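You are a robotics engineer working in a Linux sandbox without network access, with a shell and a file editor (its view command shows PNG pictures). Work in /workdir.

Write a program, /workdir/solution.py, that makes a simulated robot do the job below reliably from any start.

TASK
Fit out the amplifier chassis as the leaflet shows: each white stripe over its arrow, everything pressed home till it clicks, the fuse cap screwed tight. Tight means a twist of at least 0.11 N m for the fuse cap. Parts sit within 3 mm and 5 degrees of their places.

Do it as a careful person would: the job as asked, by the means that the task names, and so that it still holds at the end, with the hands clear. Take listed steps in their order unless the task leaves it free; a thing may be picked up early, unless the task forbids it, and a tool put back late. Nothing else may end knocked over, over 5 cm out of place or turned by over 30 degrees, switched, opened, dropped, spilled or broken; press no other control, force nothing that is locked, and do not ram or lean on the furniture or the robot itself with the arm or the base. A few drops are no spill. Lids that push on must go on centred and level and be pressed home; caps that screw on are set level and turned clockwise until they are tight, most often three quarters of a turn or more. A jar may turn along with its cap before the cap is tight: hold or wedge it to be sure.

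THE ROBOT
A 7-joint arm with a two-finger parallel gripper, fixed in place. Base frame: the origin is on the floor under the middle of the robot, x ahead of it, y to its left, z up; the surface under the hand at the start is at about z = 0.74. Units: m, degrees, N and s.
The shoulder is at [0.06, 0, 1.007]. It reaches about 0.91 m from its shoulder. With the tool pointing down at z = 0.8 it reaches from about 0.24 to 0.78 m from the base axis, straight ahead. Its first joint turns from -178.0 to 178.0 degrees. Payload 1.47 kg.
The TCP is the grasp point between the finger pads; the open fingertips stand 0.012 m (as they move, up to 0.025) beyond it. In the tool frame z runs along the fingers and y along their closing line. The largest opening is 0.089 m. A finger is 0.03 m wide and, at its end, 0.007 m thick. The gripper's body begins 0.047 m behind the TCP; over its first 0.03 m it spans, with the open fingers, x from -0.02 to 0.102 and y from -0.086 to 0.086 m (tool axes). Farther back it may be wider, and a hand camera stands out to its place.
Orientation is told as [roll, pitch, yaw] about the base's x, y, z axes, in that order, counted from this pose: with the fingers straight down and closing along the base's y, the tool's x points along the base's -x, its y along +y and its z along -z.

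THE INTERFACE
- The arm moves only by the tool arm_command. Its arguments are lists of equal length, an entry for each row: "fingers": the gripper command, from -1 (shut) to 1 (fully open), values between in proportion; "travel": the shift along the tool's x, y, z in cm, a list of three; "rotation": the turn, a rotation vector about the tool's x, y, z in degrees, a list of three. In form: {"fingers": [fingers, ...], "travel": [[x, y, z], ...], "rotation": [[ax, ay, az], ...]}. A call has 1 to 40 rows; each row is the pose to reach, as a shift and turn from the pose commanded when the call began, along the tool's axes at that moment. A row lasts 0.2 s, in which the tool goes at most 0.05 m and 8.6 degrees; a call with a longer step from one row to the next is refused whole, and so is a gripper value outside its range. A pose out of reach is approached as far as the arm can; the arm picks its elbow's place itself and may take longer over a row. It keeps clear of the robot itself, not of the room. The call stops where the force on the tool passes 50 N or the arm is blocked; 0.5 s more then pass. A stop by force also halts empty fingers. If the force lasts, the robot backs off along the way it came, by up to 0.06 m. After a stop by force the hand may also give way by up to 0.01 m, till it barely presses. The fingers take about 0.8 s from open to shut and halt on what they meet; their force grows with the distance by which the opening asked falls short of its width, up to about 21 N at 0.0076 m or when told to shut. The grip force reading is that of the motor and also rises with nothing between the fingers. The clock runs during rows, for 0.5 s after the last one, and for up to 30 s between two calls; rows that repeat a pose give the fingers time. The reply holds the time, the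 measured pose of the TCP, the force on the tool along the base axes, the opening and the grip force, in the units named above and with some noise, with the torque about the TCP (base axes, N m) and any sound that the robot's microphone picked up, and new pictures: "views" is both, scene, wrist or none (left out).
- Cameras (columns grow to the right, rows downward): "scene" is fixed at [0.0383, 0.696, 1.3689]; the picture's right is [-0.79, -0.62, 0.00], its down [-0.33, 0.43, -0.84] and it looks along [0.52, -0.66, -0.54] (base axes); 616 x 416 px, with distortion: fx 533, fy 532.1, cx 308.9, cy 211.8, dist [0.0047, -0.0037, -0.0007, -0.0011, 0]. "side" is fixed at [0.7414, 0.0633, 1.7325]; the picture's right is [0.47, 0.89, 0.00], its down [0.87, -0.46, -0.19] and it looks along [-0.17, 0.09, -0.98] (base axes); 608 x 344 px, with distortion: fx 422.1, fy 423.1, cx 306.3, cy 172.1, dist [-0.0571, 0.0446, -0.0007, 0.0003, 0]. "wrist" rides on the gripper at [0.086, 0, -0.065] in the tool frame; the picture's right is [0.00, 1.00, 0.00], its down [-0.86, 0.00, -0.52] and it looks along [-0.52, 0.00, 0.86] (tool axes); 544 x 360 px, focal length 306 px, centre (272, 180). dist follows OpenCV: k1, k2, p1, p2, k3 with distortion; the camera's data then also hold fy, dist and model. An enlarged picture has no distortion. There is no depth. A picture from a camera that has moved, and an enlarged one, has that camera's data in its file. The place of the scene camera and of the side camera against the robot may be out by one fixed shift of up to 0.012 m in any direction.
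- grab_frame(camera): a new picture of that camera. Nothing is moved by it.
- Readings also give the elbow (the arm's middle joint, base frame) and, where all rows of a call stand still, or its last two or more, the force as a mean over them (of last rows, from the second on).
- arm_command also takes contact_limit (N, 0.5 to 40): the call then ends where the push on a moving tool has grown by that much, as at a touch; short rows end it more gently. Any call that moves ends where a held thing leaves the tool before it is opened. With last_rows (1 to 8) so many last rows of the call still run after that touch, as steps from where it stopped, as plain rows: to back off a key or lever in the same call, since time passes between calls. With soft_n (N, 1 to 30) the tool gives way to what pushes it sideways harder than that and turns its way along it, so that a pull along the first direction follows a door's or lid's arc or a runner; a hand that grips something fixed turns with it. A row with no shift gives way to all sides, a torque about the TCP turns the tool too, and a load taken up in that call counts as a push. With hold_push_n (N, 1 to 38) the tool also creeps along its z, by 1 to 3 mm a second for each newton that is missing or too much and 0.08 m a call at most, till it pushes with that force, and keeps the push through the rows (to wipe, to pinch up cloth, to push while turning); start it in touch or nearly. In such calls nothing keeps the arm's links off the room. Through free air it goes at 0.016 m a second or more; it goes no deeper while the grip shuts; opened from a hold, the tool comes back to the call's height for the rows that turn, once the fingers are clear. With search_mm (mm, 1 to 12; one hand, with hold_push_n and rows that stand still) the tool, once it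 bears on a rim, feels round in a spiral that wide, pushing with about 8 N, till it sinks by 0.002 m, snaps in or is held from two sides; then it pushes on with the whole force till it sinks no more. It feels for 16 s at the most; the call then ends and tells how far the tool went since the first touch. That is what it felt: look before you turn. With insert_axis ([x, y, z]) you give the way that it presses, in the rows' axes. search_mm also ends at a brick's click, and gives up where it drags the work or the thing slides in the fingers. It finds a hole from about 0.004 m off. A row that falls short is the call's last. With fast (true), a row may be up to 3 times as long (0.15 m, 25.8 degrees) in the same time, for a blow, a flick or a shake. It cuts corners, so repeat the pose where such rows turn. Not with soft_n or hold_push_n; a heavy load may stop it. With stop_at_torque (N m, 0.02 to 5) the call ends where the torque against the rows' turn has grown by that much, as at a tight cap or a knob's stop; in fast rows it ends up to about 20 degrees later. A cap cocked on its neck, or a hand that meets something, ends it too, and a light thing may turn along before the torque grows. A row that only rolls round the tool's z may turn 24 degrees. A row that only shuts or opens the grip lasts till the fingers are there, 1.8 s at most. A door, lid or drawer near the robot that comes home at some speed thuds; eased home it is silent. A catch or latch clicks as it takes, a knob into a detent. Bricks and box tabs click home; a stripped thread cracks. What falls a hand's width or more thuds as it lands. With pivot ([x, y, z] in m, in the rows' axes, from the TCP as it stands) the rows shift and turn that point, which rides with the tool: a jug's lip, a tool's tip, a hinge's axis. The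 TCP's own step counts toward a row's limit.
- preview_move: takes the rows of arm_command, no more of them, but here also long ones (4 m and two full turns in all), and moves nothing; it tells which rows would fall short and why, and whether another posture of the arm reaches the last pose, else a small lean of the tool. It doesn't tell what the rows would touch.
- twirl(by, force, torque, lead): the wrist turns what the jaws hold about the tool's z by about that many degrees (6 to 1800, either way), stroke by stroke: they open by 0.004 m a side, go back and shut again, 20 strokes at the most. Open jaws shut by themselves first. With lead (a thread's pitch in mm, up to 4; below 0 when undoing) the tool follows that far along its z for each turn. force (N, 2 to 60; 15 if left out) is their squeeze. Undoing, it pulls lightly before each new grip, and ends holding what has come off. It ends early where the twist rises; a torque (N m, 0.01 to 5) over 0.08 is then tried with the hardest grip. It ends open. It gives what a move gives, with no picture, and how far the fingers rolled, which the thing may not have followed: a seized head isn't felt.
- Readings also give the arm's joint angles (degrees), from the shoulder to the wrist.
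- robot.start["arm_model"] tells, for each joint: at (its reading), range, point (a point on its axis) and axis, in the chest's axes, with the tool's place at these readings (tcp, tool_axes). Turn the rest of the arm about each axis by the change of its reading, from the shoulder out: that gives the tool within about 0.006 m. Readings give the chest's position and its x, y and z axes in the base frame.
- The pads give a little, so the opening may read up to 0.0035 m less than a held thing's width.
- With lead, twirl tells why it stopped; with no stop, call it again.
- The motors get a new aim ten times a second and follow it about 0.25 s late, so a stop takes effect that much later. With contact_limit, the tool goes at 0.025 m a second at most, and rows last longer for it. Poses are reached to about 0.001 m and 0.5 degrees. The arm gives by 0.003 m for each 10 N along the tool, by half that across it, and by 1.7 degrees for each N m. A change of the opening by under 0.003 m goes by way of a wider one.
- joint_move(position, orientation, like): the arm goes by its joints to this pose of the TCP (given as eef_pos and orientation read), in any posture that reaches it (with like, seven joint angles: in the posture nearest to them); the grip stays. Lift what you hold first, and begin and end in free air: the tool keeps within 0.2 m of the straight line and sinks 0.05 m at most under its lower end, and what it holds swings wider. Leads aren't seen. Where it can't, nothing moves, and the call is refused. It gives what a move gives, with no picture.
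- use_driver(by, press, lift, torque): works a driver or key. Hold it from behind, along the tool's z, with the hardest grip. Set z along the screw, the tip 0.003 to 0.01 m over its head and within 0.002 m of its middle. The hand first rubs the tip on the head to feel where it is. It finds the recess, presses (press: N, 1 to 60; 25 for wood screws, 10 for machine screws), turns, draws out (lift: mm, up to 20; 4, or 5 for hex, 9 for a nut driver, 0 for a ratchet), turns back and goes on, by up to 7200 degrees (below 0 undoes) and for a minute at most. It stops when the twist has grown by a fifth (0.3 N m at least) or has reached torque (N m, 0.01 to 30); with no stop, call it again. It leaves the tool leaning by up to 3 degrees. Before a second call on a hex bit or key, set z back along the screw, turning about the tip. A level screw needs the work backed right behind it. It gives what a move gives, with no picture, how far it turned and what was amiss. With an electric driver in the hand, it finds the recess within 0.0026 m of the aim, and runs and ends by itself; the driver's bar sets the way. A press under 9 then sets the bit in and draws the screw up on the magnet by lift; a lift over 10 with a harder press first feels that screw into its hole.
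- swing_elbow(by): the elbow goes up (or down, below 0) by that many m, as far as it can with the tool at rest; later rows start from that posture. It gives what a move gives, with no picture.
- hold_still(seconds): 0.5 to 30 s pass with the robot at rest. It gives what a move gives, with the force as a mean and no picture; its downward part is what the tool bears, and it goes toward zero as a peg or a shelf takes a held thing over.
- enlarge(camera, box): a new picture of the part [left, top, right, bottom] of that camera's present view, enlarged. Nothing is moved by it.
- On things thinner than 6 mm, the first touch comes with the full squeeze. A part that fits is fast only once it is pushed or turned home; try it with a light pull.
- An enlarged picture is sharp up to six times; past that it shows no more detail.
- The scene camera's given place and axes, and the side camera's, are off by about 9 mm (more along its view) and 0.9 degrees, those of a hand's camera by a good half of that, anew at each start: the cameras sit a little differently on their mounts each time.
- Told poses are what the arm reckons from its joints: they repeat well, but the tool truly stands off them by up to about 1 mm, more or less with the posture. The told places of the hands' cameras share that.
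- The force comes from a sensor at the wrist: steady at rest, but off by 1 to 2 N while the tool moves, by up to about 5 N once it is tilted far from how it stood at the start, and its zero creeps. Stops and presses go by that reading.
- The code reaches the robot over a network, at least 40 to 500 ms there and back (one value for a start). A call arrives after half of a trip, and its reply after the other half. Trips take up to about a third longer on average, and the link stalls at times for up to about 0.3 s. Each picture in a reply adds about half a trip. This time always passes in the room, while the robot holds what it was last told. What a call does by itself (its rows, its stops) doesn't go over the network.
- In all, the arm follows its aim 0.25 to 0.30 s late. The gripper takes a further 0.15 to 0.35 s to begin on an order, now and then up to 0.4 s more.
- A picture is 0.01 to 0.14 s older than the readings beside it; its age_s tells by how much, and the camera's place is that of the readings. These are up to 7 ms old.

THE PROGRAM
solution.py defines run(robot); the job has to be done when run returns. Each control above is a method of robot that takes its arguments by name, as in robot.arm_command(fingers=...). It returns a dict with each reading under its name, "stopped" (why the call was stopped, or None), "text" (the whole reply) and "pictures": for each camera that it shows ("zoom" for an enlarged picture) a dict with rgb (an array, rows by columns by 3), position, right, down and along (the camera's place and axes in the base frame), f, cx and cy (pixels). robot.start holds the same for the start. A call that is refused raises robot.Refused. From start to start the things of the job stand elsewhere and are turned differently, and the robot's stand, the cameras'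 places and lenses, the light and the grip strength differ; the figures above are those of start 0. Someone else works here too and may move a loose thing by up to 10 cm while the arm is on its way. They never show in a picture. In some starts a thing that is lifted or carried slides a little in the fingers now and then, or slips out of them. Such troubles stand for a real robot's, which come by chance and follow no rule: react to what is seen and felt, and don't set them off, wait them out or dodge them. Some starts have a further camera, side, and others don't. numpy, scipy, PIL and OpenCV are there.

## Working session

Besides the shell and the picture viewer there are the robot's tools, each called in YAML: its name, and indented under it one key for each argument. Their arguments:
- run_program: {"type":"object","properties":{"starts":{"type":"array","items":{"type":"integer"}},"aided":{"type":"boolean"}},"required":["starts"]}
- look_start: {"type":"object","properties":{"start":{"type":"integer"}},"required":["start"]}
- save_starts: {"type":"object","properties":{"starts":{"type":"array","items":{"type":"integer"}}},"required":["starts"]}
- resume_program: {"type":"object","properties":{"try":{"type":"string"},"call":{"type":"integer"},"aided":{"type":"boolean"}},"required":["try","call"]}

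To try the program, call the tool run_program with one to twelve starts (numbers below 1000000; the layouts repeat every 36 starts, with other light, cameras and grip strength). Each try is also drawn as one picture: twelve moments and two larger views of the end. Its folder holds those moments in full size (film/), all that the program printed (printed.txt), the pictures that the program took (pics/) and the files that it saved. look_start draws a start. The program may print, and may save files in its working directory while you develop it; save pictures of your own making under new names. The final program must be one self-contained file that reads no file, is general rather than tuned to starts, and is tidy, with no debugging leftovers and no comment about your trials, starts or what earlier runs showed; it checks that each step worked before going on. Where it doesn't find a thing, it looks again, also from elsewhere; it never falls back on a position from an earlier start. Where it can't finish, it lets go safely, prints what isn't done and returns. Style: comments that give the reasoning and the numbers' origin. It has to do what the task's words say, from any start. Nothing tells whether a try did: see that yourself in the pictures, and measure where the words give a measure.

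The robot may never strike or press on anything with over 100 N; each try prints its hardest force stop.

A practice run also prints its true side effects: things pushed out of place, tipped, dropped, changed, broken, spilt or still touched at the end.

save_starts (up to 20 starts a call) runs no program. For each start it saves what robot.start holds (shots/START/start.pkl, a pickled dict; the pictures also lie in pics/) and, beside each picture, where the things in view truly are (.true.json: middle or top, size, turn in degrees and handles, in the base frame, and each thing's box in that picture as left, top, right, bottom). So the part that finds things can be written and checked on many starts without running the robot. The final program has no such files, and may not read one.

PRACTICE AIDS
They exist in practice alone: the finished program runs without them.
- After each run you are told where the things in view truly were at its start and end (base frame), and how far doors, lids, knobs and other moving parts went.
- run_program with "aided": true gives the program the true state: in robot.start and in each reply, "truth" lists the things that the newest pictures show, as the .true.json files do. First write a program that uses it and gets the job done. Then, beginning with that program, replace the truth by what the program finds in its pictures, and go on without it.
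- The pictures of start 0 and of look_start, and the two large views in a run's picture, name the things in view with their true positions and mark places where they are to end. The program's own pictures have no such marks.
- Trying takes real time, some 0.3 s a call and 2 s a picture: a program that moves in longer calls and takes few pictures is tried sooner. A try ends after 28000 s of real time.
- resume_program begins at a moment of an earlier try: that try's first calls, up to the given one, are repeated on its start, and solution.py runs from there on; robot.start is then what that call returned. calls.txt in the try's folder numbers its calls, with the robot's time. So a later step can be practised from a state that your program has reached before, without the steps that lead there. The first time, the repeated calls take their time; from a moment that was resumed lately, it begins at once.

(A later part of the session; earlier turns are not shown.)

run_program:
  starts: [36,2,39,6,12,13,14,15,16,17,18,19]
  aided: true

```text
start 36: the program ran to its end; ended at 84 s after 62 calls; force stops 0; side effects: none; picture: runs/010_start36/film.png
truly, at the start (base frame, m): amplifier chassis middle [0.56, 0.103, 0.798], turned -90.0 degrees; fuse middle [0.421, 0.318, 0.759], turned 87.0 degrees; short valve middle [0.434, -0.044, 0.755], turned -2.0 degrees; short valve middle [0.371, 0.226, 0.776], turned 93.0 degrees; tall valve middle [0.712, 0.388, 0.756], turned -100.0 degrees; tall valve middle [0.354, -0.148, 0.755], turned 87.0 degrees; rectifier valve middle [0.706, 0.042, 0.756], turned -5.0 degrees; capacitor can middle [0.554, -0.14, 0.787], turned -114.0 degrees; valve shield middle [0.38, 0.097, 0.779], turned 4.0 degrees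; fuse cap middle [0.439, 0.019, 0.752], turned -149.0 degrees; valve stand middle [0.554, -0.14, 0.749], turned -92.0 degrees
truly, at the end (base frame, m): amplifier chassis middle [0.56, 0.103, 0.798], turned -90.0 degrees; fuse middle [0.421, 0.318, 0.759], turned 87.0 degrees; short valve middle [0.434, -0.044, 0.755], turned -2.0 degrees; short valve middle [0.371, 0.226, 0.776], turned 93.0 degrees; tall valve middle [0.712, 0.388, 0.756], turned -100.0 degrees; tall valve middle [0.354, -0.148, 0.755], turned 87.0 degrees; rectifier valve middle [0.706, 0.042, 0.756], turned -5.0 degrees; capacitor can middle [0.554, -0.14, 0.787], turned -114.0 degrees; valve shield middle [0.38, 0.097, 0.779], turned 4.0 degrees; fuse cap middle [0.439, 0.019, 0.752], turned -149.0 degrees; valve stand middle [0.52, 0.313, 0.749], turned -93.0 degrees; blue power plug middle [0.558, 0.505, 0.746], turned -90.0 degrees; blue power lead middle [0.445, 0.531, 0.742]; blue power plug middle [0.558, 0.557, 0.746], turned -90.0 degrees; red patch plug middle [0.553, 0.616, 0.747], turned -90.0 degrees; red patch lead middle [0.427, 0.642, 0.743]

start 2: the program ran to its end; ended at 104 s after 62 calls; force stops 0; side effects: none; picture: runs/010_start2/film.png
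truly, at the start (base frame, m): amplifier chassis middle [0.58, -0.18, 0.798], turned -86.0 degrees; fuse middle [0.419, 0.048, 0.759], turned 87.0 degrees; short valve middle [0.42, -0.301, 0.776], turned -83.0 degrees; short valve middle [0.408, 0.165, 0.776], turned -39.0 degrees; tall valve middle [0.365, -0.037, 0.756], turned -42.0 degrees; tall valve middle [0.415, -0.167, 0.756], turned 3.0 degrees; rectifier valve middle [0.395, -0.094, 0.755], turned 118.0 degrees; capacitor can middle [0.612, -0.495, 0.757], turned 176.0 degrees; valve shield middle [0.331, -0.307, 0.779], turned -57.0 degrees; fuse cap middle [0.325, 0.118, 0.752], turned 74.0 degrees; valve stand middle [0.519, 0.043, 0.749], turned -93.0 degrees; blue power lead middle [0.445, 0.231, 0.742]; blue power plug middle [0.558, 0.205, 0.746], turned -90.0 degrees
truly, at the end (base frame, m): amplifier chassis middle [0.58, -0.18, 0.798], turned -86.0 degrees; fuse middle [0.419, 0.048, 0.759], turned 87.0 degrees; short valve middle [0.42, -0.301, 0.776], turned -83.0 degrees; short valve middle [0.408, 0.165, 0.776], turned -39.0 degrees; tall valve middle [0.365, -0.037, 0.756], turned -42.0 degrees; tall valve middle [0.415, -0.167, 0.756], turned 3.0 degrees; rectifier valve middle [0.395, -0.094, 0.755], turned 118.0 degrees; capacitor can middle [0.612, -0.495, 0.757], turned 176.0 degrees; valve shield middle [0.331, -0.307, 0.779], turned -57.0 degrees; fuse cap middle [0.325, 0.118, 0.752], turned 74.0 degrees; valve stand middle [0.519, 0.043, 0.749], turned -93.0 degrees; blue power lead middle [0.445, 0.231, 0.742]; blue power plug middle [0.558, 0.205, 0.746], turned -90.0 degrees; blue power plug middle [0.558, 0.257, 0.746], turned -90.0 degrees; red patch lead middle [0.427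, 0.342, 0.743]; red patch plug middle [0.553, 0.316, 0.747], turned -90.0 degrees

start 39: the program ran to its end; ended at 95 s after 62 calls; force stops 0; side effects: none; picture: runs/010_start39/film.png
truly, at the start (base frame, m): amplifier chassis middle [0.602, 0.298, 0.798], turned -43.0 degrees; fuse middle [0.294, 0.35, 0.759], turned 136.0 degrees; short valve middle [0.593, -0.044, 0.776], turned 148.0 degrees; short valve middle [0.474, 0.244, 0.776], turned 73.0 degrees; tall valve middle [0.388, 0.281, 0.756], turned -173.0 degrees; tall valve middle [0.771, 0.03, 0.756], turned -137.0 degrees; rectifier valve middle [0.45, 0.099, 0.756], turned -138.0 degrees; capacitor can middle [0.528, 0.158, 0.757], turned 1.0 degrees; valve shield middle [0.525, 0.02, 0.779], turned 11.0 degrees; fuse cap middle [0.342, 0.506, 0.752], turned 26.0 degrees; valve stand middle [0.363, 0.422, 0.749], turned -44.0 degrees
truly, at the end (base frame, m): amplifier chassis middle [0.602, 0.298, 0.798], turned -43.0 degrees; fuse middle [0.294, 0.35, 0.759], turned 136.0 degrees; short valve middle [0.593, -0.044, 0.776], turned 148.0 degrees; short valve middle [0.474, 0.244, 0.776], turned 73.0 degrees; tall valve middle [0.388, 0.281, 0.756], turned -173.0 degrees; tall valve middle [0.771, 0.03, 0.756], turned -137.0 degrees; rectifier valve middle [0.45, 0.099, 0.756], turned -138.0 degrees; capacitor can middle [0.528, 0.158, 0.757], turned 1.0 degrees; valve shield middle [0.525, 0.02, 0.779], turned 11.0 degrees; fuse cap middle [0.342, 0.506, 0.752], turned 26.0 degrees; valve stand middle [0.363, 0.422, 0.749], turned -44.0 degrees; blue power plug middle [0.285, 0.575, 0.746], turned -45.0 degrees; blue power plug middle [0.248, 0.611, 0.746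], turned -45.0 degrees; blue power lead middle [0.187, 0.514, 0.742]; red patch plug middle [0.203, 0.65, 0.747], turned -45.0 degrees; red patch plug middle [0.166, 0.687, 0.747], turned -45.0 degrees

start 6: the program ran to its end; ended at 88 s after 63 calls; force stops 0; side effects: none; picture: runs/010_start6/film.png
truly, at the start (base frame, m): amplifier chassis middle [0.622, -0.19, 0.798], turned -91.0 degrees; fuse middle [0.457, 0.031, 0.759], turned 90.0 degrees; short valve middle [0.596, -0.476, 0.776], turned -92.0 degrees; short valve middle [0.556, 0.12, 0.776], turned 161.0 degrees; tall valve middle [0.41, -0.222, 0.756], turned 26.0 degrees; tall valve middle [0.761, -0.437, 0.756], turned -83.0 degrees; rectifier valve middle [0.751, 0.018, 0.756], turned 93.0 degrees; capacitor can middle [0.442, -0.332, 0.757], turned 175.0 degrees; valve shield middle [0.485, -0.154, 0.779], turned -72.0 degrees; fuse cap middle [0.436, -0.092, 0.752], turned -143.0 degrees; valve stand middle [0.557, 0.031, 0.749], turned -90.0 degrees; blue power plug middle [0.608, 0.205, 0.746], turned -90.0 degrees; blue power lead middle [0.495, 0.231, 0.742]; leaflet middle [0.878, -0.124, 0.873], turned -95.0 degrees; blue power plug middle [0.608, 0.257, 0.746], turned -90.0 degrees
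truly, at the end (base frame, m): amplifier chassis middle [0.622, -0.19, 0.798], turned -91.0 degrees; fuse middle [0.457, 0.031, 0.759], turned 90.0 degrees; short valve middle [0.596, -0.476, 0.776], turned -92.0 degrees; short valve middle [0.556, 0.12, 0.776], turned 161.0 degrees; tall valve middle [0.41, -0.222, 0.756], turned 26.0 degrees; tall valve middle [0.761, -0.437, 0.756], turned -83.0 degrees; rectifier valve middle [0.751, 0.018, 0.756], turned 93.0 degrees; capacitor can middle [0.442, -0.332, 0.757], turned 175.0 degrees; valve shield middle [0.485, -0.154, 0.779], turned -72.0 degrees; fuse cap middle [0.436, -0.092, 0.752], turned -143.0 degrees; valve stand middle [0.557, 0.031, 0.749], turned -90.0 degrees; blue power plug middle [0.608, 0.205, 0.746], turned -90.0 degrees; blue power lead middle [0.495, 0.231, 0.742]; blue power plug middle [0.608, 0.257, 0.746], turned -90.0 degrees; red patch plug middle [0.603, 0.316, 0.747], turned -90.0 degrees; red patch lead middle [0.477, 0.342, 0.743]

start 12: the program ran to its end; ended at 104 s after 63 calls; force stops 0; side effects: none; picture: runs/010_start12/film.png
truly, at the start (base frame, m): amplifier chassis middle [0.533, 0.062, 0.798], turned -88.0 degrees; fuse middle [0.338, 0.303, 0.759], turned 103.0 degrees; short valve middle [0.368, -0.075, 0.776], turned 136.0 degrees; short valve middle [0.686, 0.326, 0.776], turned -68.0 degrees; tall valve middle [0.326, 0.213, 0.756], turned -120.0 degrees; tall valve middle [0.527, -0.18, 0.791], turned -99.0 degrees; rectifier valve middle [0.315, 0.389, 0.756], turned 17.0 degrees; capacitor can middle [0.302, 0.108, 0.757], turned 51.0 degrees; valve shield middle [0.395, 0.012, 0.779], turned -140.0 degrees; fuse cap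 middle [0.389, 0.114, 0.752], turned -100.0 degrees; valve stand middle [0.437, -0.179, 0.749], turned -91.0 degrees; leaflet middle [0.762, 0.042, 0.873], turned -96.0 degrees
truly, at the end (base frame, m): amplifier chassis middle [0.533, 0.062, 0.798], turned -88.0 degrees; fuse middle [0.338, 0.303, 0.759], turned 103.0 degrees; short valve middle [0.368, -0.075, 0.776], turned 136.0 degrees; short valve middle [0.686, 0.326, 0.776], turned -68.0 degrees; tall valve middle [0.326, 0.213, 0.756], turned -120.0 degrees; tall valve middle [0.527, -0.18, 0.791], turned -99.0 degrees; rectifier valve middle [0.315, 0.389, 0.756], turned 17.0 degrees; capacitor can middle [0.302, 0.108, 0.757], turned 51.0 degrees; valve shield middle [0.395, 0.012, 0.779], turned -140.0 degrees; fuse cap middle [0.389, 0.114, 0.752], turned -100.0 degrees; valve stand middle [0.435, 0.325, 0.749], turned -77.0 degrees; blue power lead middle [0.395, 0.481, 0.742]; blue power plug middle [0.508, 0.455, 0.746], turned -90.0 degrees; blue power plug middle [0.508, 0.507, 0.746], turned -90.0 degrees; red patch lead middle [0.377, 0.592, 0.743]; red patch plug middle [0.503, 0.566, 0.747], turned -90.0 degrees

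start 13: the program ran to its end; ended at 84 s after 63 calls; force stops 0; side effects: none; picture: runs/010_start13/film.png
truly, at the start (base frame, m): amplifier chassis middle [0.515, -0.198, 0.798], turned -94.0 degrees; fuse middle [0.38, 0.072, 0.759], turned 86.0 degrees; short valve middle [0.336, -0.216, 0.776], turned -62.0 degrees; short valve middle [0.334, -0.005, 0.776], turned -100.0 degrees; tall valve middle [0.356, 0.136, 0.756], turned -94.0 degrees; tall valve middle [0.518, -0.524, 0.756], turned 175.0 degrees; rectifier valve middle [0.355, -0.129, 0.756], turned -66.0 degrees; capacitor can middle [0.267, -0.491, 0.757], turned 156.0 degrees; valve shield middle [0.346, -0.297, 0.779], turned -65.0 degrees; fuse cap middle [0.356, -0.052, 0.752], turned 8.0 degrees; valve stand middle [0.44, -0.42, 0.749], turned -96.0 degrees
truly, at the end (base frame, m): amplifier chassis middle [0.515, -0.198, 0.798], turned -94.0 degrees; fuse middle [0.38, 0.072, 0.759], turned 86.0 degrees; short valve middle [0.336, -0.216, 0.776], turned -62.0 degrees; short valve middle [0.334, -0.005, 0.776], turned -100.0 degrees; tall valve middle [0.356, 0.136, 0.756], turned -94.0 degrees; tall valve middle [0.518, -0.524, 0.756], turned 175.0 degrees; rectifier valve middle [0.355, -0.129, 0.756], turned -66.0 degrees; capacitor can middle [0.267, -0.491, 0.757], turned 156.0 degrees; valve shield middle [0.346, -0.297, 0.779], turned -65.0 degrees; fuse cap middle [0.356, -0.052, 0.752], turned 8.0 degrees; valve stand middle [0.479, 0.066, 0.749], turned -94.0 degrees; blue power lead middle [0.395, 0.231, 0.742]; blue power plug middle [0.508, 0.205, 0.746], turned -90.0 degrees; blue power plug middle [0.508, 0.257, 0.746], turned -90.0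 degrees; red patch lead middle [0.377, 0.342, 0.743]; red patch plug middle [0.503, 0.316, 0.747], turned -90.0 degrees

start 14: the program ran to its end; ended at 89 s after 63 calls; force stops 0; side effects: none; picture: runs/010_start14/film.png
truly, at the start (base frame, m): amplifier chassis middle [0.504, 0.346, 0.798], turned -44.0 degrees; fuse middle [0.212, 0.393, 0.759], turned 136.0 degrees; short valve middle [0.465, 0.033, 0.776], turned 77.0 degrees; short valve middle [0.25, 0.563, 0.776], turned -117.0 degrees; tall valve middle [0.242, 0.324, 0.756], turned 115.0 degrees; tall valve middle [0.742, 0.204, 0.756], turned 16.0 degrees; rectifier valve middle [0.119, 0.424, 0.756], turned 62.0 degrees; capacitor can middle [0.272, 0.231, 0.757], turned -14.0 degrees; valve shield middle [0.458, 0.149, 0.779], turned 28.0 degrees; fuse cap middle [0.416, 0.192, 0.752], turned 84.0 degrees; valve stand middle [0.588, 0.129, 0.749], turned -45.0 degrees
truly, at the end (base frame, m): amplifier chassis middle [0.504, 0.346, 0.798], turned -44.0 degrees; fuse middle [0.212, 0.393, 0.759], turned 136.0 degrees; short valve middle [0.465, 0.033, 0.776], turned 77.0 degrees; short valve middle [0.25, 0.563, 0.776], turned -117.0 degrees; tall valve middle [0.242, 0.324, 0.756], turned 115.0 degrees; tall valve middle [0.742, 0.204, 0.756], turned 16.0 degrees; rectifier valve middle [0.119, 0.424, 0.756], turned 62.0 degrees; capacitor can middle [0.272, 0.231, 0.757], turned -14.0 degrees; valve shield middle [0.458, 0.149, 0.779], turned 28.0 degrees; fuse cap middle [0.416, 0.192, 0.752], turned 84.0 degrees; valve stand middle [0.281, 0.465, 0.749], turned -44.0 degrees; blue power lead middle [0.081, 0.549, 0.742]; blue power plug middle [0.179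, 0.61, 0.746], turned -45.0 degrees; blue power plug middle [0.142, 0.647, 0.746], turned -45.0 degrees; red patch lead middle [-0.01, 0.614, 0.743]; red patch plug middle [0.097, 0.685, 0.747], turned -45.0 degrees

start 15: the program ran to its end; ended at 80 s after 63 calls; force stops 0; side effects: none; picture: runs/010_start15/film.png
truly, at the start (base frame, m): amplifier chassis middle [0.426, 0.424, 0.798], turned -46.0 degrees; fuse middle [0.112, 0.435, 0.759], turned 132.0 degrees; short valve middle [0.398, 0.239, 0.776], turned 123.0 degrees; short valve middle [0.025, 0.481, 0.776], turned 169.0 degrees; tall valve middle [0.153, 0.616, 0.756], turned 57.0 degrees; tall valve middle [0.664, 0.323, 0.756], turned -176.0 degrees; rectifier valve middle [0.083, 0.549, 0.756], turned -40.0 degrees; capacitor can middle [0.311, 0.218, 0.757], turned 48.0 degrees; valve shield middle [0.363, 0.295, 0.779], turned -16.0 degrees; fuse cap middle [0.239, 0.401, 0.752], turned -120.0 degrees; valve stand middle [0.186, 0.502, 0.749], turned -48.0 degrees; blue power lead middle [0.01, 0.62, 0.742]; blue power plug middle [0.108, 0.681, 0.746], turned -45.0 degrees; blue power plug middle [0.071, 0.718, 0.746], turned -45.0 degrees
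truly, at the end (base frame, m): amplifier chassis middle [0.426, 0.424, 0.798], turned -46.0 degrees; fuse middle [0.112, 0.435, 0.759], turned 132.0 degrees; short valve middle [0.398, 0.239, 0.776], turned 123.0 degrees; short valve middle [0.025, 0.481, 0.776], turned 169.0 degrees; tall valve middle [0.153, 0.616, 0.756], turned 57.0 degrees; tall valve middle [0.664, 0.323, 0.756], turned -176.0 degrees; rectifier valve middle [0.083, 0.549, 0.756], turned -40.0 degrees; capacitor can middle [0.311, 0.218, 0.757], turned 48.0 degrees; valve shield middle [0.363, 0.295, 0.779], turned -16.0 degrees; fuse cap middle [0.239, 0.401, 0.752], turned -120.0 degrees; valve stand middle [0.186, 0.502, 0.749], turned -48.0 degrees; blue power lead middle [0.01, 0.62, 0.742]; blue power plug middle [0.108, 0.681, 0.746], turned -45.0 degrees; blue power plug middle [0.071, 0.718, 0.746], turned -45.0 degrees; red patch lead middle [-0.081, 0.685, 0.743]; red patch plug middle [0.026, 0.756, 0.747], turned -45.0 degrees
MOVE 47.9 [0.3306, 0.2402, 0.9466] [8.7, 18.4, -109.1] F [-0.1, -0.2, -0.4] M [0.03, -0.02, 0.0] w 0.089 0.1 ["out of reach, approached as far as the arm can: row 4 (row 4: the arm would meet the robot's body; short by 0.018 m and 8.0 degrees)"]
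MOVE 52.9 [0.3368, 0.2212, 0.9467] [-8.5, 19.4, -168.2] F [-0.2, -0.2, 0.3] M [0.01, -0.01, 0.0] w 0.089 0.1 ["out of reach, approached as far as the arm can: row 5 (row 5: the arm would meet the robot's body; short by 0.014 m and 9.0 degrees)"]
MOVE 57.0 [0.3056, 0.3348, 0.9521] [9.2, 12.2, -86.4] F [0.1, 0.0, -0.1] M [0.0, 0.01, 0.01] w 0.089 0.1 ["out of reach, approached as far as the arm can: row 2 (row 2: the arm would meet the robot's body; short by 0.023 m and 8.0 degrees)"]

start 16: the program ran to its end; ended at 102 s after 63 calls; force stops 0; side effects: none; picture: runs/010_start16/film.png
truly, at the start (base frame, m): amplifier chassis middle [0.565, 0.181, 0.798], turned -90.0 degrees; fuse middle [0.462, 0.388, 0.759], turned 88.0 degrees; short valve middle [0.7, 0.077, 0.776], turned 151.0 degrees; short valve middle [0.766, 0.459, 0.776], turned -160.0 degrees; tall valve middle [0.722, 0.185, 0.756], turned 164.0 degrees; tall valve middle [0.719, -0.028, 0.756], turned -101.0 degrees; rectifier valve middle [0.449, 0.471, 0.756], turned -53.0 degrees; capacitor can middle [0.742, -0.146, 0.757], turned -163.0 degrees; valve shield middle [0.427, 0.044, 0.779], turned 120.0 degrees; fuse cap middle [0.444, 0.297, 0.752], turned 138.0 degrees; valve stand middle [0.562, 0.385, 0.749], turned -92.0 degrees; blue power lead middle [0.495, 0.581, 0.742]; blue power plug middle [0.608, 0.555, 0.746], turned -90.0 degrees
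truly, at the end (base frame, m): amplifier chassis middle [0.565, 0.181, 0.798], turned -90.0 degrees; fuse middle [0.462, 0.388, 0.759], turned 88.0 degrees; short valve middle [0.7, 0.077, 0.776], turned 151.0 degrees; short valve middle [0.766, 0.459, 0.776], turned -160.0 degrees; tall valve middle [0.722, 0.185, 0.756], turned 164.0 degrees; tall valve middle [0.719, -0.028, 0.756], turned -101.0 degrees; rectifier valve middle [0.449, 0.471, 0.756], turned -53.0 degrees; capacitor can middle [0.742, -0.146, 0.757], turned -163.0 degrees; valve shield middle [0.427, 0.044, 0.779], turned 120.0 degrees; fuse cap middle [0.444, 0.297, 0.752], turned 138.0 degrees; valve stand middle [0.562, 0.385, 0.749], turned -92.0 degrees; blue power lead middle [0.495, 0.581, 0.742]; blue power plug middle [0.608, 0.555, 0.746], turned -90.0 degrees; blue power plug middle [0.608, 0.607, 0.746], turned -90.0 degrees; red patch plug middle [0.603, 0.666, 0.747], turned -90.0 degrees; red patch lead middle [0.477, 0.692, 0.743]

start 17: the program ran to its end; ended at 105 s after 62 calls; force stops 0; side effects: none; picture: runs/010_start17/film.png
truly, at the start (base frame, m): amplifier chassis middle [0.394, 0.398, 0.798], turned -45.0 degrees; short valve middle [0.617, 0.22, 0.776], turned -37.0 degrees; short valve middle [0.158, 0.432, 0.776], turned -115.0 degrees; tall valve middle [0.508, 0.46, 0.756], turned -120.0 degrees; tall valve middle [0.551, 0.094, 0.756], turned -130.0 degrees; rectifier valve middle [0.286, 0.298, 0.756], turned -98.0 degrees; capacitor can middle [0.426, 0.05, 0.757], turned 74.0 degrees; valve shield middle [0.326, 0.215, 0.779], turned -144.0 degrees; fuse cap middle [0.231, 0.26, 0.752], turned -77.0 degrees; valve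 stand middle [0.234, 0.637, 0.749], turned -58.0 degrees
truly, at the end (base frame, m): amplifier chassis middle [0.394, 0.398, 0.798], turned -45.0 degrees; fuse middle [0.149, 0.584, 0.759], turned 122.0 degrees; short valve middle [0.617, 0.22, 0.776], turned -37.0 degrees; short valve middle [0.158, 0.432, 0.776], turned -115.0 degrees; tall valve middle [0.508, 0.46, 0.756], turned -120.0 degrees; tall valve middle [0.551, 0.094, 0.756], turned -130.0 degrees; rectifier valve middle [0.286, 0.298, 0.756], turned -98.0 degrees; capacitor can middle [0.426, 0.05, 0.757], turned 74.0 degrees; valve shield middle [0.326, 0.215, 0.779], turned -144.0 degrees; fuse cap middle [0.231, 0.26, 0.752], turned -77.0 degrees; valve stand middle [0.234, 0.637, 0.749], turned -58.0 degrees; blue power plug middle [0.108, 0.681, 0.746], turned -45.0 degrees; blue power plug middle [0.071, 0.718, 0.746], turned -45.0 degrees; blue power lead middle [0.01, 0.62, 0.742]; red patch plug middle [0.026, 0.756, 0.747], turned -45.0 degrees; red patch plug middle [-0.011, 0.793, 0.747], turned -45.0 degrees

start 18: the program ran to its end; ended at 85 s after 63 calls; force stops 0; side effects: none; picture: runs/010_start18/film.png
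truly, at the start (base frame, m): amplifier chassis middle [0.571, 0.29, 0.798], turned -42.0 degrees; fuse middle [0.314, 0.356, 0.759], turned 131.0 degrees; short valve middle [0.555, 0.078, 0.776], turned -50.0 degrees; short valve middle [0.413, 0.145, 0.776], turned 19.0 degrees; tall valve middle [0.355, 0.245, 0.756], turned -134.0 degrees; tall valve middle [0.808, 0.205, 0.756], turned -137.0 degrees; rectifier valve middle [0.406, 0.559, 0.756], turned -44.0 degrees; capacitor can middle [0.483, 0.176, 0.757], turned -115.0 degrees; valve shield middle [0.481, 0.066, 0.779], turned 124.0 degrees; fuse cap middle [0.318, 0.453, 0.752], turned -12.0 degrees; blue power lead middle [0.187, 0.514, 0.742]; valve stand middle [0.389, 0.422, 0.749], turned -49.0 degrees; blue power plug middle [0.285, 0.575, 0.746], turned -45.0 degrees; red patch lead middle [0.096, 0.579, 0.743]; blue power plug middle [0.248, 0.611, 0.746], turned -45.0 degrees; red patch plug middle [0.203, 0.65, 0.747], turned -45.0 degrees
truly, at the end (base frame, m): amplifier chassis middle [0.571, 0.29, 0.798], turned -42.0 degrees; fuse middle [0.314, 0.356, 0.759], turned 131.0 degrees; short valve middle [0.555, 0.078, 0.776], turned -50.0 degrees; short valve middle [0.413, 0.145, 0.776], turned 19.0 degrees; tall valve middle [0.355, 0.245, 0.756], turned -134.0 degrees; tall valve middle [0.808, 0.205, 0.756], turned -137.0 degrees; rectifier valve middle [0.406, 0.559, 0.756], turned -44.0 degrees; capacitor can middle [0.483, 0.176, 0.757], turned -115.0 degrees; valve shield middle [0.481, 0.066, 0.779], turned 124.0 degrees; fuse cap middle [0.318, 0.453, 0.752], turned -12.0 degrees; valve stand middle [0.389, 0.422, 0.749], turned -49.0 degrees; blue power plug middle [0.285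, 0.575, 0.746], turned -45.0 degrees; blue power lead middle [0.187, 0.514, 0.742]; blue power plug middle [0.248, 0.611, 0.746], turned -45.0 degrees; red patch plug middle [0.203, 0.65, 0.747], turned -45.0 degrees; red patch lead middle [0.096, 0.579, 0.743]

start 19: the program ran to its end; ended at 88 s after 63 calls; force stops 0; side effects: none; picture: runs/010_start19/film.png
truly, at the start (base frame, m): amplifier chassis middle [0.633, 0.168, 0.798], turned -83.0 degrees; fuse middle [0.459, 0.387, 0.759], turned 90.0 degrees; short valve middle [0.391, -0.108, 0.776], turned -91.0 degrees; short valve middle [0.485, 0.47, 0.776], turned 169.0 degrees; tall valve middle [0.45, 0.297, 0.756], turned 46.0 degrees; tall valve middle [0.441, 0.011, 0.756], turned -63.0 degrees; rectifier valve middle [0.474, 0.161, 0.756], turned -16.0 degrees; capacitor can middle [0.521, -0.126, 0.757], turned -92.0 degrees; valve shield middle [0.399, 0.082, 0.779], turned -172.0 degrees; fuse cap middle [0.598, 0.455, 0.752], turned 172.0 degrees; valve stand middle [0.559, 0.387, 0.749], turned -90.0 degrees; valve stand middle [0.557, -0.075, 0.749], turned -90.0 degrees
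truly, at the end (base frame, m): amplifier chassis middle [0.633, 0.168, 0.798], turned -83.0 degrees; fuse middle [0.459, 0.387, 0.759], turned 90.0 degrees; short valve middle [0.391, -0.108, 0.776], turned -91.0 degrees; short valve middle [0.485, 0.47, 0.776], turned 169.0 degrees; tall valve middle [0.45, 0.297, 0.756], turned 46.0 degrees; tall valve middle [0.441, 0.011, 0.756], turned -63.0 degrees; rectifier valve middle [0.474, 0.161, 0.756], turned -16.0 degrees; capacitor can middle [0.521, -0.126, 0.757], turned -92.0 degrees; valve shield middle [0.399, 0.082, 0.779], turned -172.0 degrees; fuse cap middle [0.598, 0.455, 0.752], turned 172.0 degrees; valve stand middle [0.559, 0.387, 0.749], turned -90.0 degrees; blue power plug middle [0.608, 0.555, 0.746], turned -90.0 degrees; blue power lead middle [0.495, 0.581, 0.742]; blue power plug middle [0.608, 0.607, 0.746], turned -90.0 degrees; red patch plug middle [0.603, 0.666, 0.747], turned -90.0 degrees; red patch lead middle [0.477, 0.692, 0.743]
```

```bash
cd /workdir; ls -d runs/* | tail -12 | tr '\n' ' '
```

```text
runs/010_start12 runs/010_start13 runs/010_start14 runs/010_start15 runs/010_start16 runs/010_start17 runs/010_start18 runs/010_start19 runs/010_start2 runs/010_start36 runs/010_start39 runs/010_start6 
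```

```bash
cd /workdir; ls; cat explib.py
```

```text
ba.py
exp
explib.py
mk.sh
mont.py
ov.py
pics
runs
shots
showg.py
solution.py
start0
tmp
tools_montage.py
truth.py
import numpy as np, cv2, pickle, time
from scipy.spatial.transform import Rotation as Rot
np.set_printoptions(precision=4, suppress=True, linewidth=200)
R0=np.diag([-1.,1.,-1.])
def unit(v): v=np.asarray(v,float); return v/np.linalg.norm(v)
def pose(p,R=np.eye(3)):
    T=np.eye(4); T[:3,:3]=R; T[:3,3]=p; return T
def rot(axis,deg): return Rot.from_rotvec(unit(axis)*np.radians(deg)).as_matrix()
def rpy(a): return Rot.from_euler('xyz',a,degrees=True).as_matrix()@R0
def to_rpy(R): return Rot.from_matrix(R@R0).as_euler('xyz',degrees=True)
def inv(T): return np.linalg.inv(T)
def frame_zx(z,x):
    z=unit(z); y=unit(np.cross(z,x)); return np.c_[np.cross(y,z),y,z]
class Arm:
    def __init__(s,robot):
        s.r=robot; s.g=1.0; s.take(robot.start); s.log=[]
    def take(s,r):
        s.last=r
        if 'eef_pos' in r:
            s.T=pose(r['eef_pos'],rpy(r['orientation'])); s.q=np.array(r['joint angles']); s.width=r['width']; s.F=np.array(r['contact_force'])
        if r.get('truth'): s.truth=r['truth']
        return r
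    def move(s,T,step=0.04,astep=8,hold=0,v=False,**kw):
        D=inv(s.T)@T; rv=Rot.from_matrix(D[:3,:3]).as_rotvec(degrees=True)
        n=int(max(1,np.ceil(np.linalg.norm(D[:3,3])/step),np.ceil(np.linalg.norm(rv)/astep)))
        if n+hold>40:
            s.move(s.T@pose(D[:3,3]/2,Rot.from_rotvec(rv/2,degrees=True).as_matrix()),step,astep,**kw); return s.move(T,step,astep,hold,v,**kw)
        f=[min(1,(k+1)/n) for k in range(n+hold)]
        r=s.take(s.r.arm_command(fingers=[s.g]*len(f),travel=[(D[:3,3]*100*k).tolist() for k in f],rotation=[(rv*k).tolist() for k in f],**kw))
        if v or r['stopped'] or 'short' in r['text']: say('MOVE',r)
        return r
    def shift(s,d,**kw): return s.move(pose(s.T[:3,3]+d,s.T[:3,:3]),**kw)
    def grip(s,g,n=1,**kw):
        s.g=g
        r=s.take(s.r.arm_command(fingers=[g]*n,travel=[[0,0,0]]*n,rotation=[[0,0,0]]*n,**kw)); print('GRIP',g,r['width'],r['grip_force'],r['contact_force'],r['stopped']); return r
    def opening(s,w,n=1): return s.grip(w/0.089*2-1,n)
    def jm(s,T,like=None):
        kw={} if like is None else {'like':list(map(float,like))}
        return s.take(s.r.joint_move(position=T[:3,3].tolist(),orientation=to_rpy(T[:3,:3]).tolist(),**kw))
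    def keep(s,name,r,p):
        cv2.imwrite(name+'.png',p['rgb'][:,:,::-1])
        pickle.dump(dict(pic=p,T=s.T,q=s.q,width=s.width,truth=r.get('truth')),open(name+'.pkl','wb'))
        if r.get('truth'): s.truth=r['truth']
        return p
    def snap(s,name,cam='wrist'):
        r=s.r.grab_frame(camera=cam); return s.keep(name,r,r['pictures'][cam])
    def zoom(s,name,cam,box):
        r=s.r.enlarge(camera=cam,box=[int(round(b)) for b in box]); return s.keep(name,r,r['pictures']['zoom'])
    def cam(s,cam):
        if cam!='wrist': return s.r.start['pictures'][cam]
        R=s.T[:3,:3]; a=np.radians(31.04)
        return dict(position=s.T[:3,3]+R@[0.086,0,-0.065],right=R[:,1],down=R@[-np.cos(a),0,-np.sin(a)],along=R@[-np.sin(a),0,np.cos(a)],f=306.5,cx=272,cy=180,rgb=np.zeros((360,544,3)))
    def zoom_at(s,name,cam,P,half):
        c=s.cam(cam); u=project(c,P); d=np.dot(np.array(P)-c['position'],c['along']); h=half*c['f']/d
        H,W=c['rgb'].shape[:2]
        return s.zoom(name,cam,[max(0,u[0]-h*W/H),max(0,u[1]-h),min(W,u[0]+h*W/H),min(H,u[1]+h)])
    def thing(s,name,near=None):
        L=[t for t in s.truth if t['name']==name]
        if near is not None: L.sort(key=lambda t:np.linalg.norm(np.array(t['centre'][:2])-near[:2]))
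        return L[0] if L else None
def project(c,P):
    d=np.asarray(P)-c['position']; z=d@c['along']
    return np.stack([c['cx']+c['f']*(d@c['right'])/z,c['cy']+c['f']*(d@c['down'])/z],-1)
def cam_over(P,dist,yaw,lean=0):
    """tool pose such that the wrist camera looks at P from dist; lean=0: tool vertical"""
    R=rot([0,0,1],yaw)@rot([0,1,0],lean)@R0; a=np.radians(31.04)
    al=R@[-np.sin(a),0,np.cos(a)]
    return pose(np.array(P)-al*dist-R@[0.086,0,-0.065],R)
def down(p,yaw): return pose(p,rot([0,0,1],yaw)@R0)
def brief(r): return ' | '.join(l for l in r['text'].split('\n') if not l.startswith(('chest','elbow','joint')))
CH=pose([0.5686,0.1043,0.74],rot([0,0,1],-90+0.11))
def ch(u,v,z): return (CH@[u,v,z,1])[:3]
class Kin:
    def __init__(s,start):
        m=start['arm_model']; s.at=np.radians(m['at']); s.lim=np.radians(m['range']); s.pt=np.array(m['point'])+start['chest position']
        s.ax=np.array([unit(a) for a in m['axis']]); s.T0=pose(np.array(m['tcp'])+start['chest position'],Rot.from_matrix(np.array(m['tool_axes']).T).as_matrix())
        s.K=np.array([np.cross(np.eye(3),a) for a in s.ax])
    def fk(s,q):
        n=len(q); R=np.tile(np.eye(3),(n,1,1)); p=np.zeros((n,3)); P=np.zeros((n,7,3)); A=np.zeros((n,7,3))
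        for i in range(7):
            P[:,i]=R@s.pt[i]+p; A[:,i]=R@s.ax[i]; d=(q[:,i]-s.at[i])[:,None,None]
            R=R@(np.eye(3)+np.sin(d)*s.K[i]+(1-np.cos(d))*(s.K[i]@s.K[i])); p=P[:,i]-R@s.pt[i]
        T=np.tile(np.eye(4),(n,1,1)); T[:,:3,:3]=R; T[:,:3,3]=p
        return T@s.T0,P,A
    def ik(s,T,it=40):
        T=np.array(T).reshape(-1,4,4); n=len(T); az=np.arctan2(T[:,1,3],T[:,0,3]-0.06)
        q=np.tile(np.radians([0,25,0,85,0,70,0.]),(n,1)); q[:,0]=az
        F,_,A=s.fk(q); x=T[:,:3,0]; q[:,6]=np.arctan2(np.sum(np.cross(F[:,:3,0],x)*A[:,6],1),np.sum(F[:,:3,0]*x,1))
        for k in range(it):
            F,P,A=s.fk(q); e=np.c_[T[:,:3,3]-F[:,:3,3],0.25*Rot.from_matrix(T[:,:3,:3]@F[:,:3,:3].transpose(0,2,1)).as_rotvec()]
            J=np.concatenate([np.cross(A,F[:,None,:3,3]-P),0.25*A],2).transpose(0,2,1).copy(); J[:,:,2]=0
            dq=(J.transpose(0,2,1)@np.linalg.solve(J@J.transpose(0,2,1)+1e-4*np.eye(6),e[:,:,None]))[:,:,0]
            q+=dq*np.minimum(1,0.4/np.abs(dq).max(1,keepdims=True).clip(1e-9)); q[:,3]=q[:,3].clip(np.radians(25),None)
        q[:,6]=(q[:,6]+np.pi)%(2*np.pi)-np.pi
        return np.degrees(q),np.linalg.norm(e,axis=1)
def go(a,T,v=False):
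    if not hasattr(a,'kin'): a.kin=Kin(a.r.start)
    q,e=a.kin.ik(T)
    r=a.jm(T,q[0].clip(-174,178))
    if v: print('JM want',q[0].round(0),e,'got',a.q,r['stopped'])
    return r
def say(tag,r):
    extra=[l for l in r['text'].split('\n') if not l.startswith(('chest','elbow','joint','clock','eef','orien','contact_f','wrist_t','width','grip_f'))]
    print(tag,r.get('clock'),r.get('eef_pos'),r.get('orientation'),'F',r.get('contact_force'),'M',r.get('wrist_torque'),'w',r.get('width'),r.get('grip_force'),[e[:150] for e in extra])
def tr(a,name,near=None):
    t=a.thing(name,near); print('  TRUE',t and (t['name'],t['centre'],t['yaw'],t['tilt'],t['foot_top_z'])); return t
```

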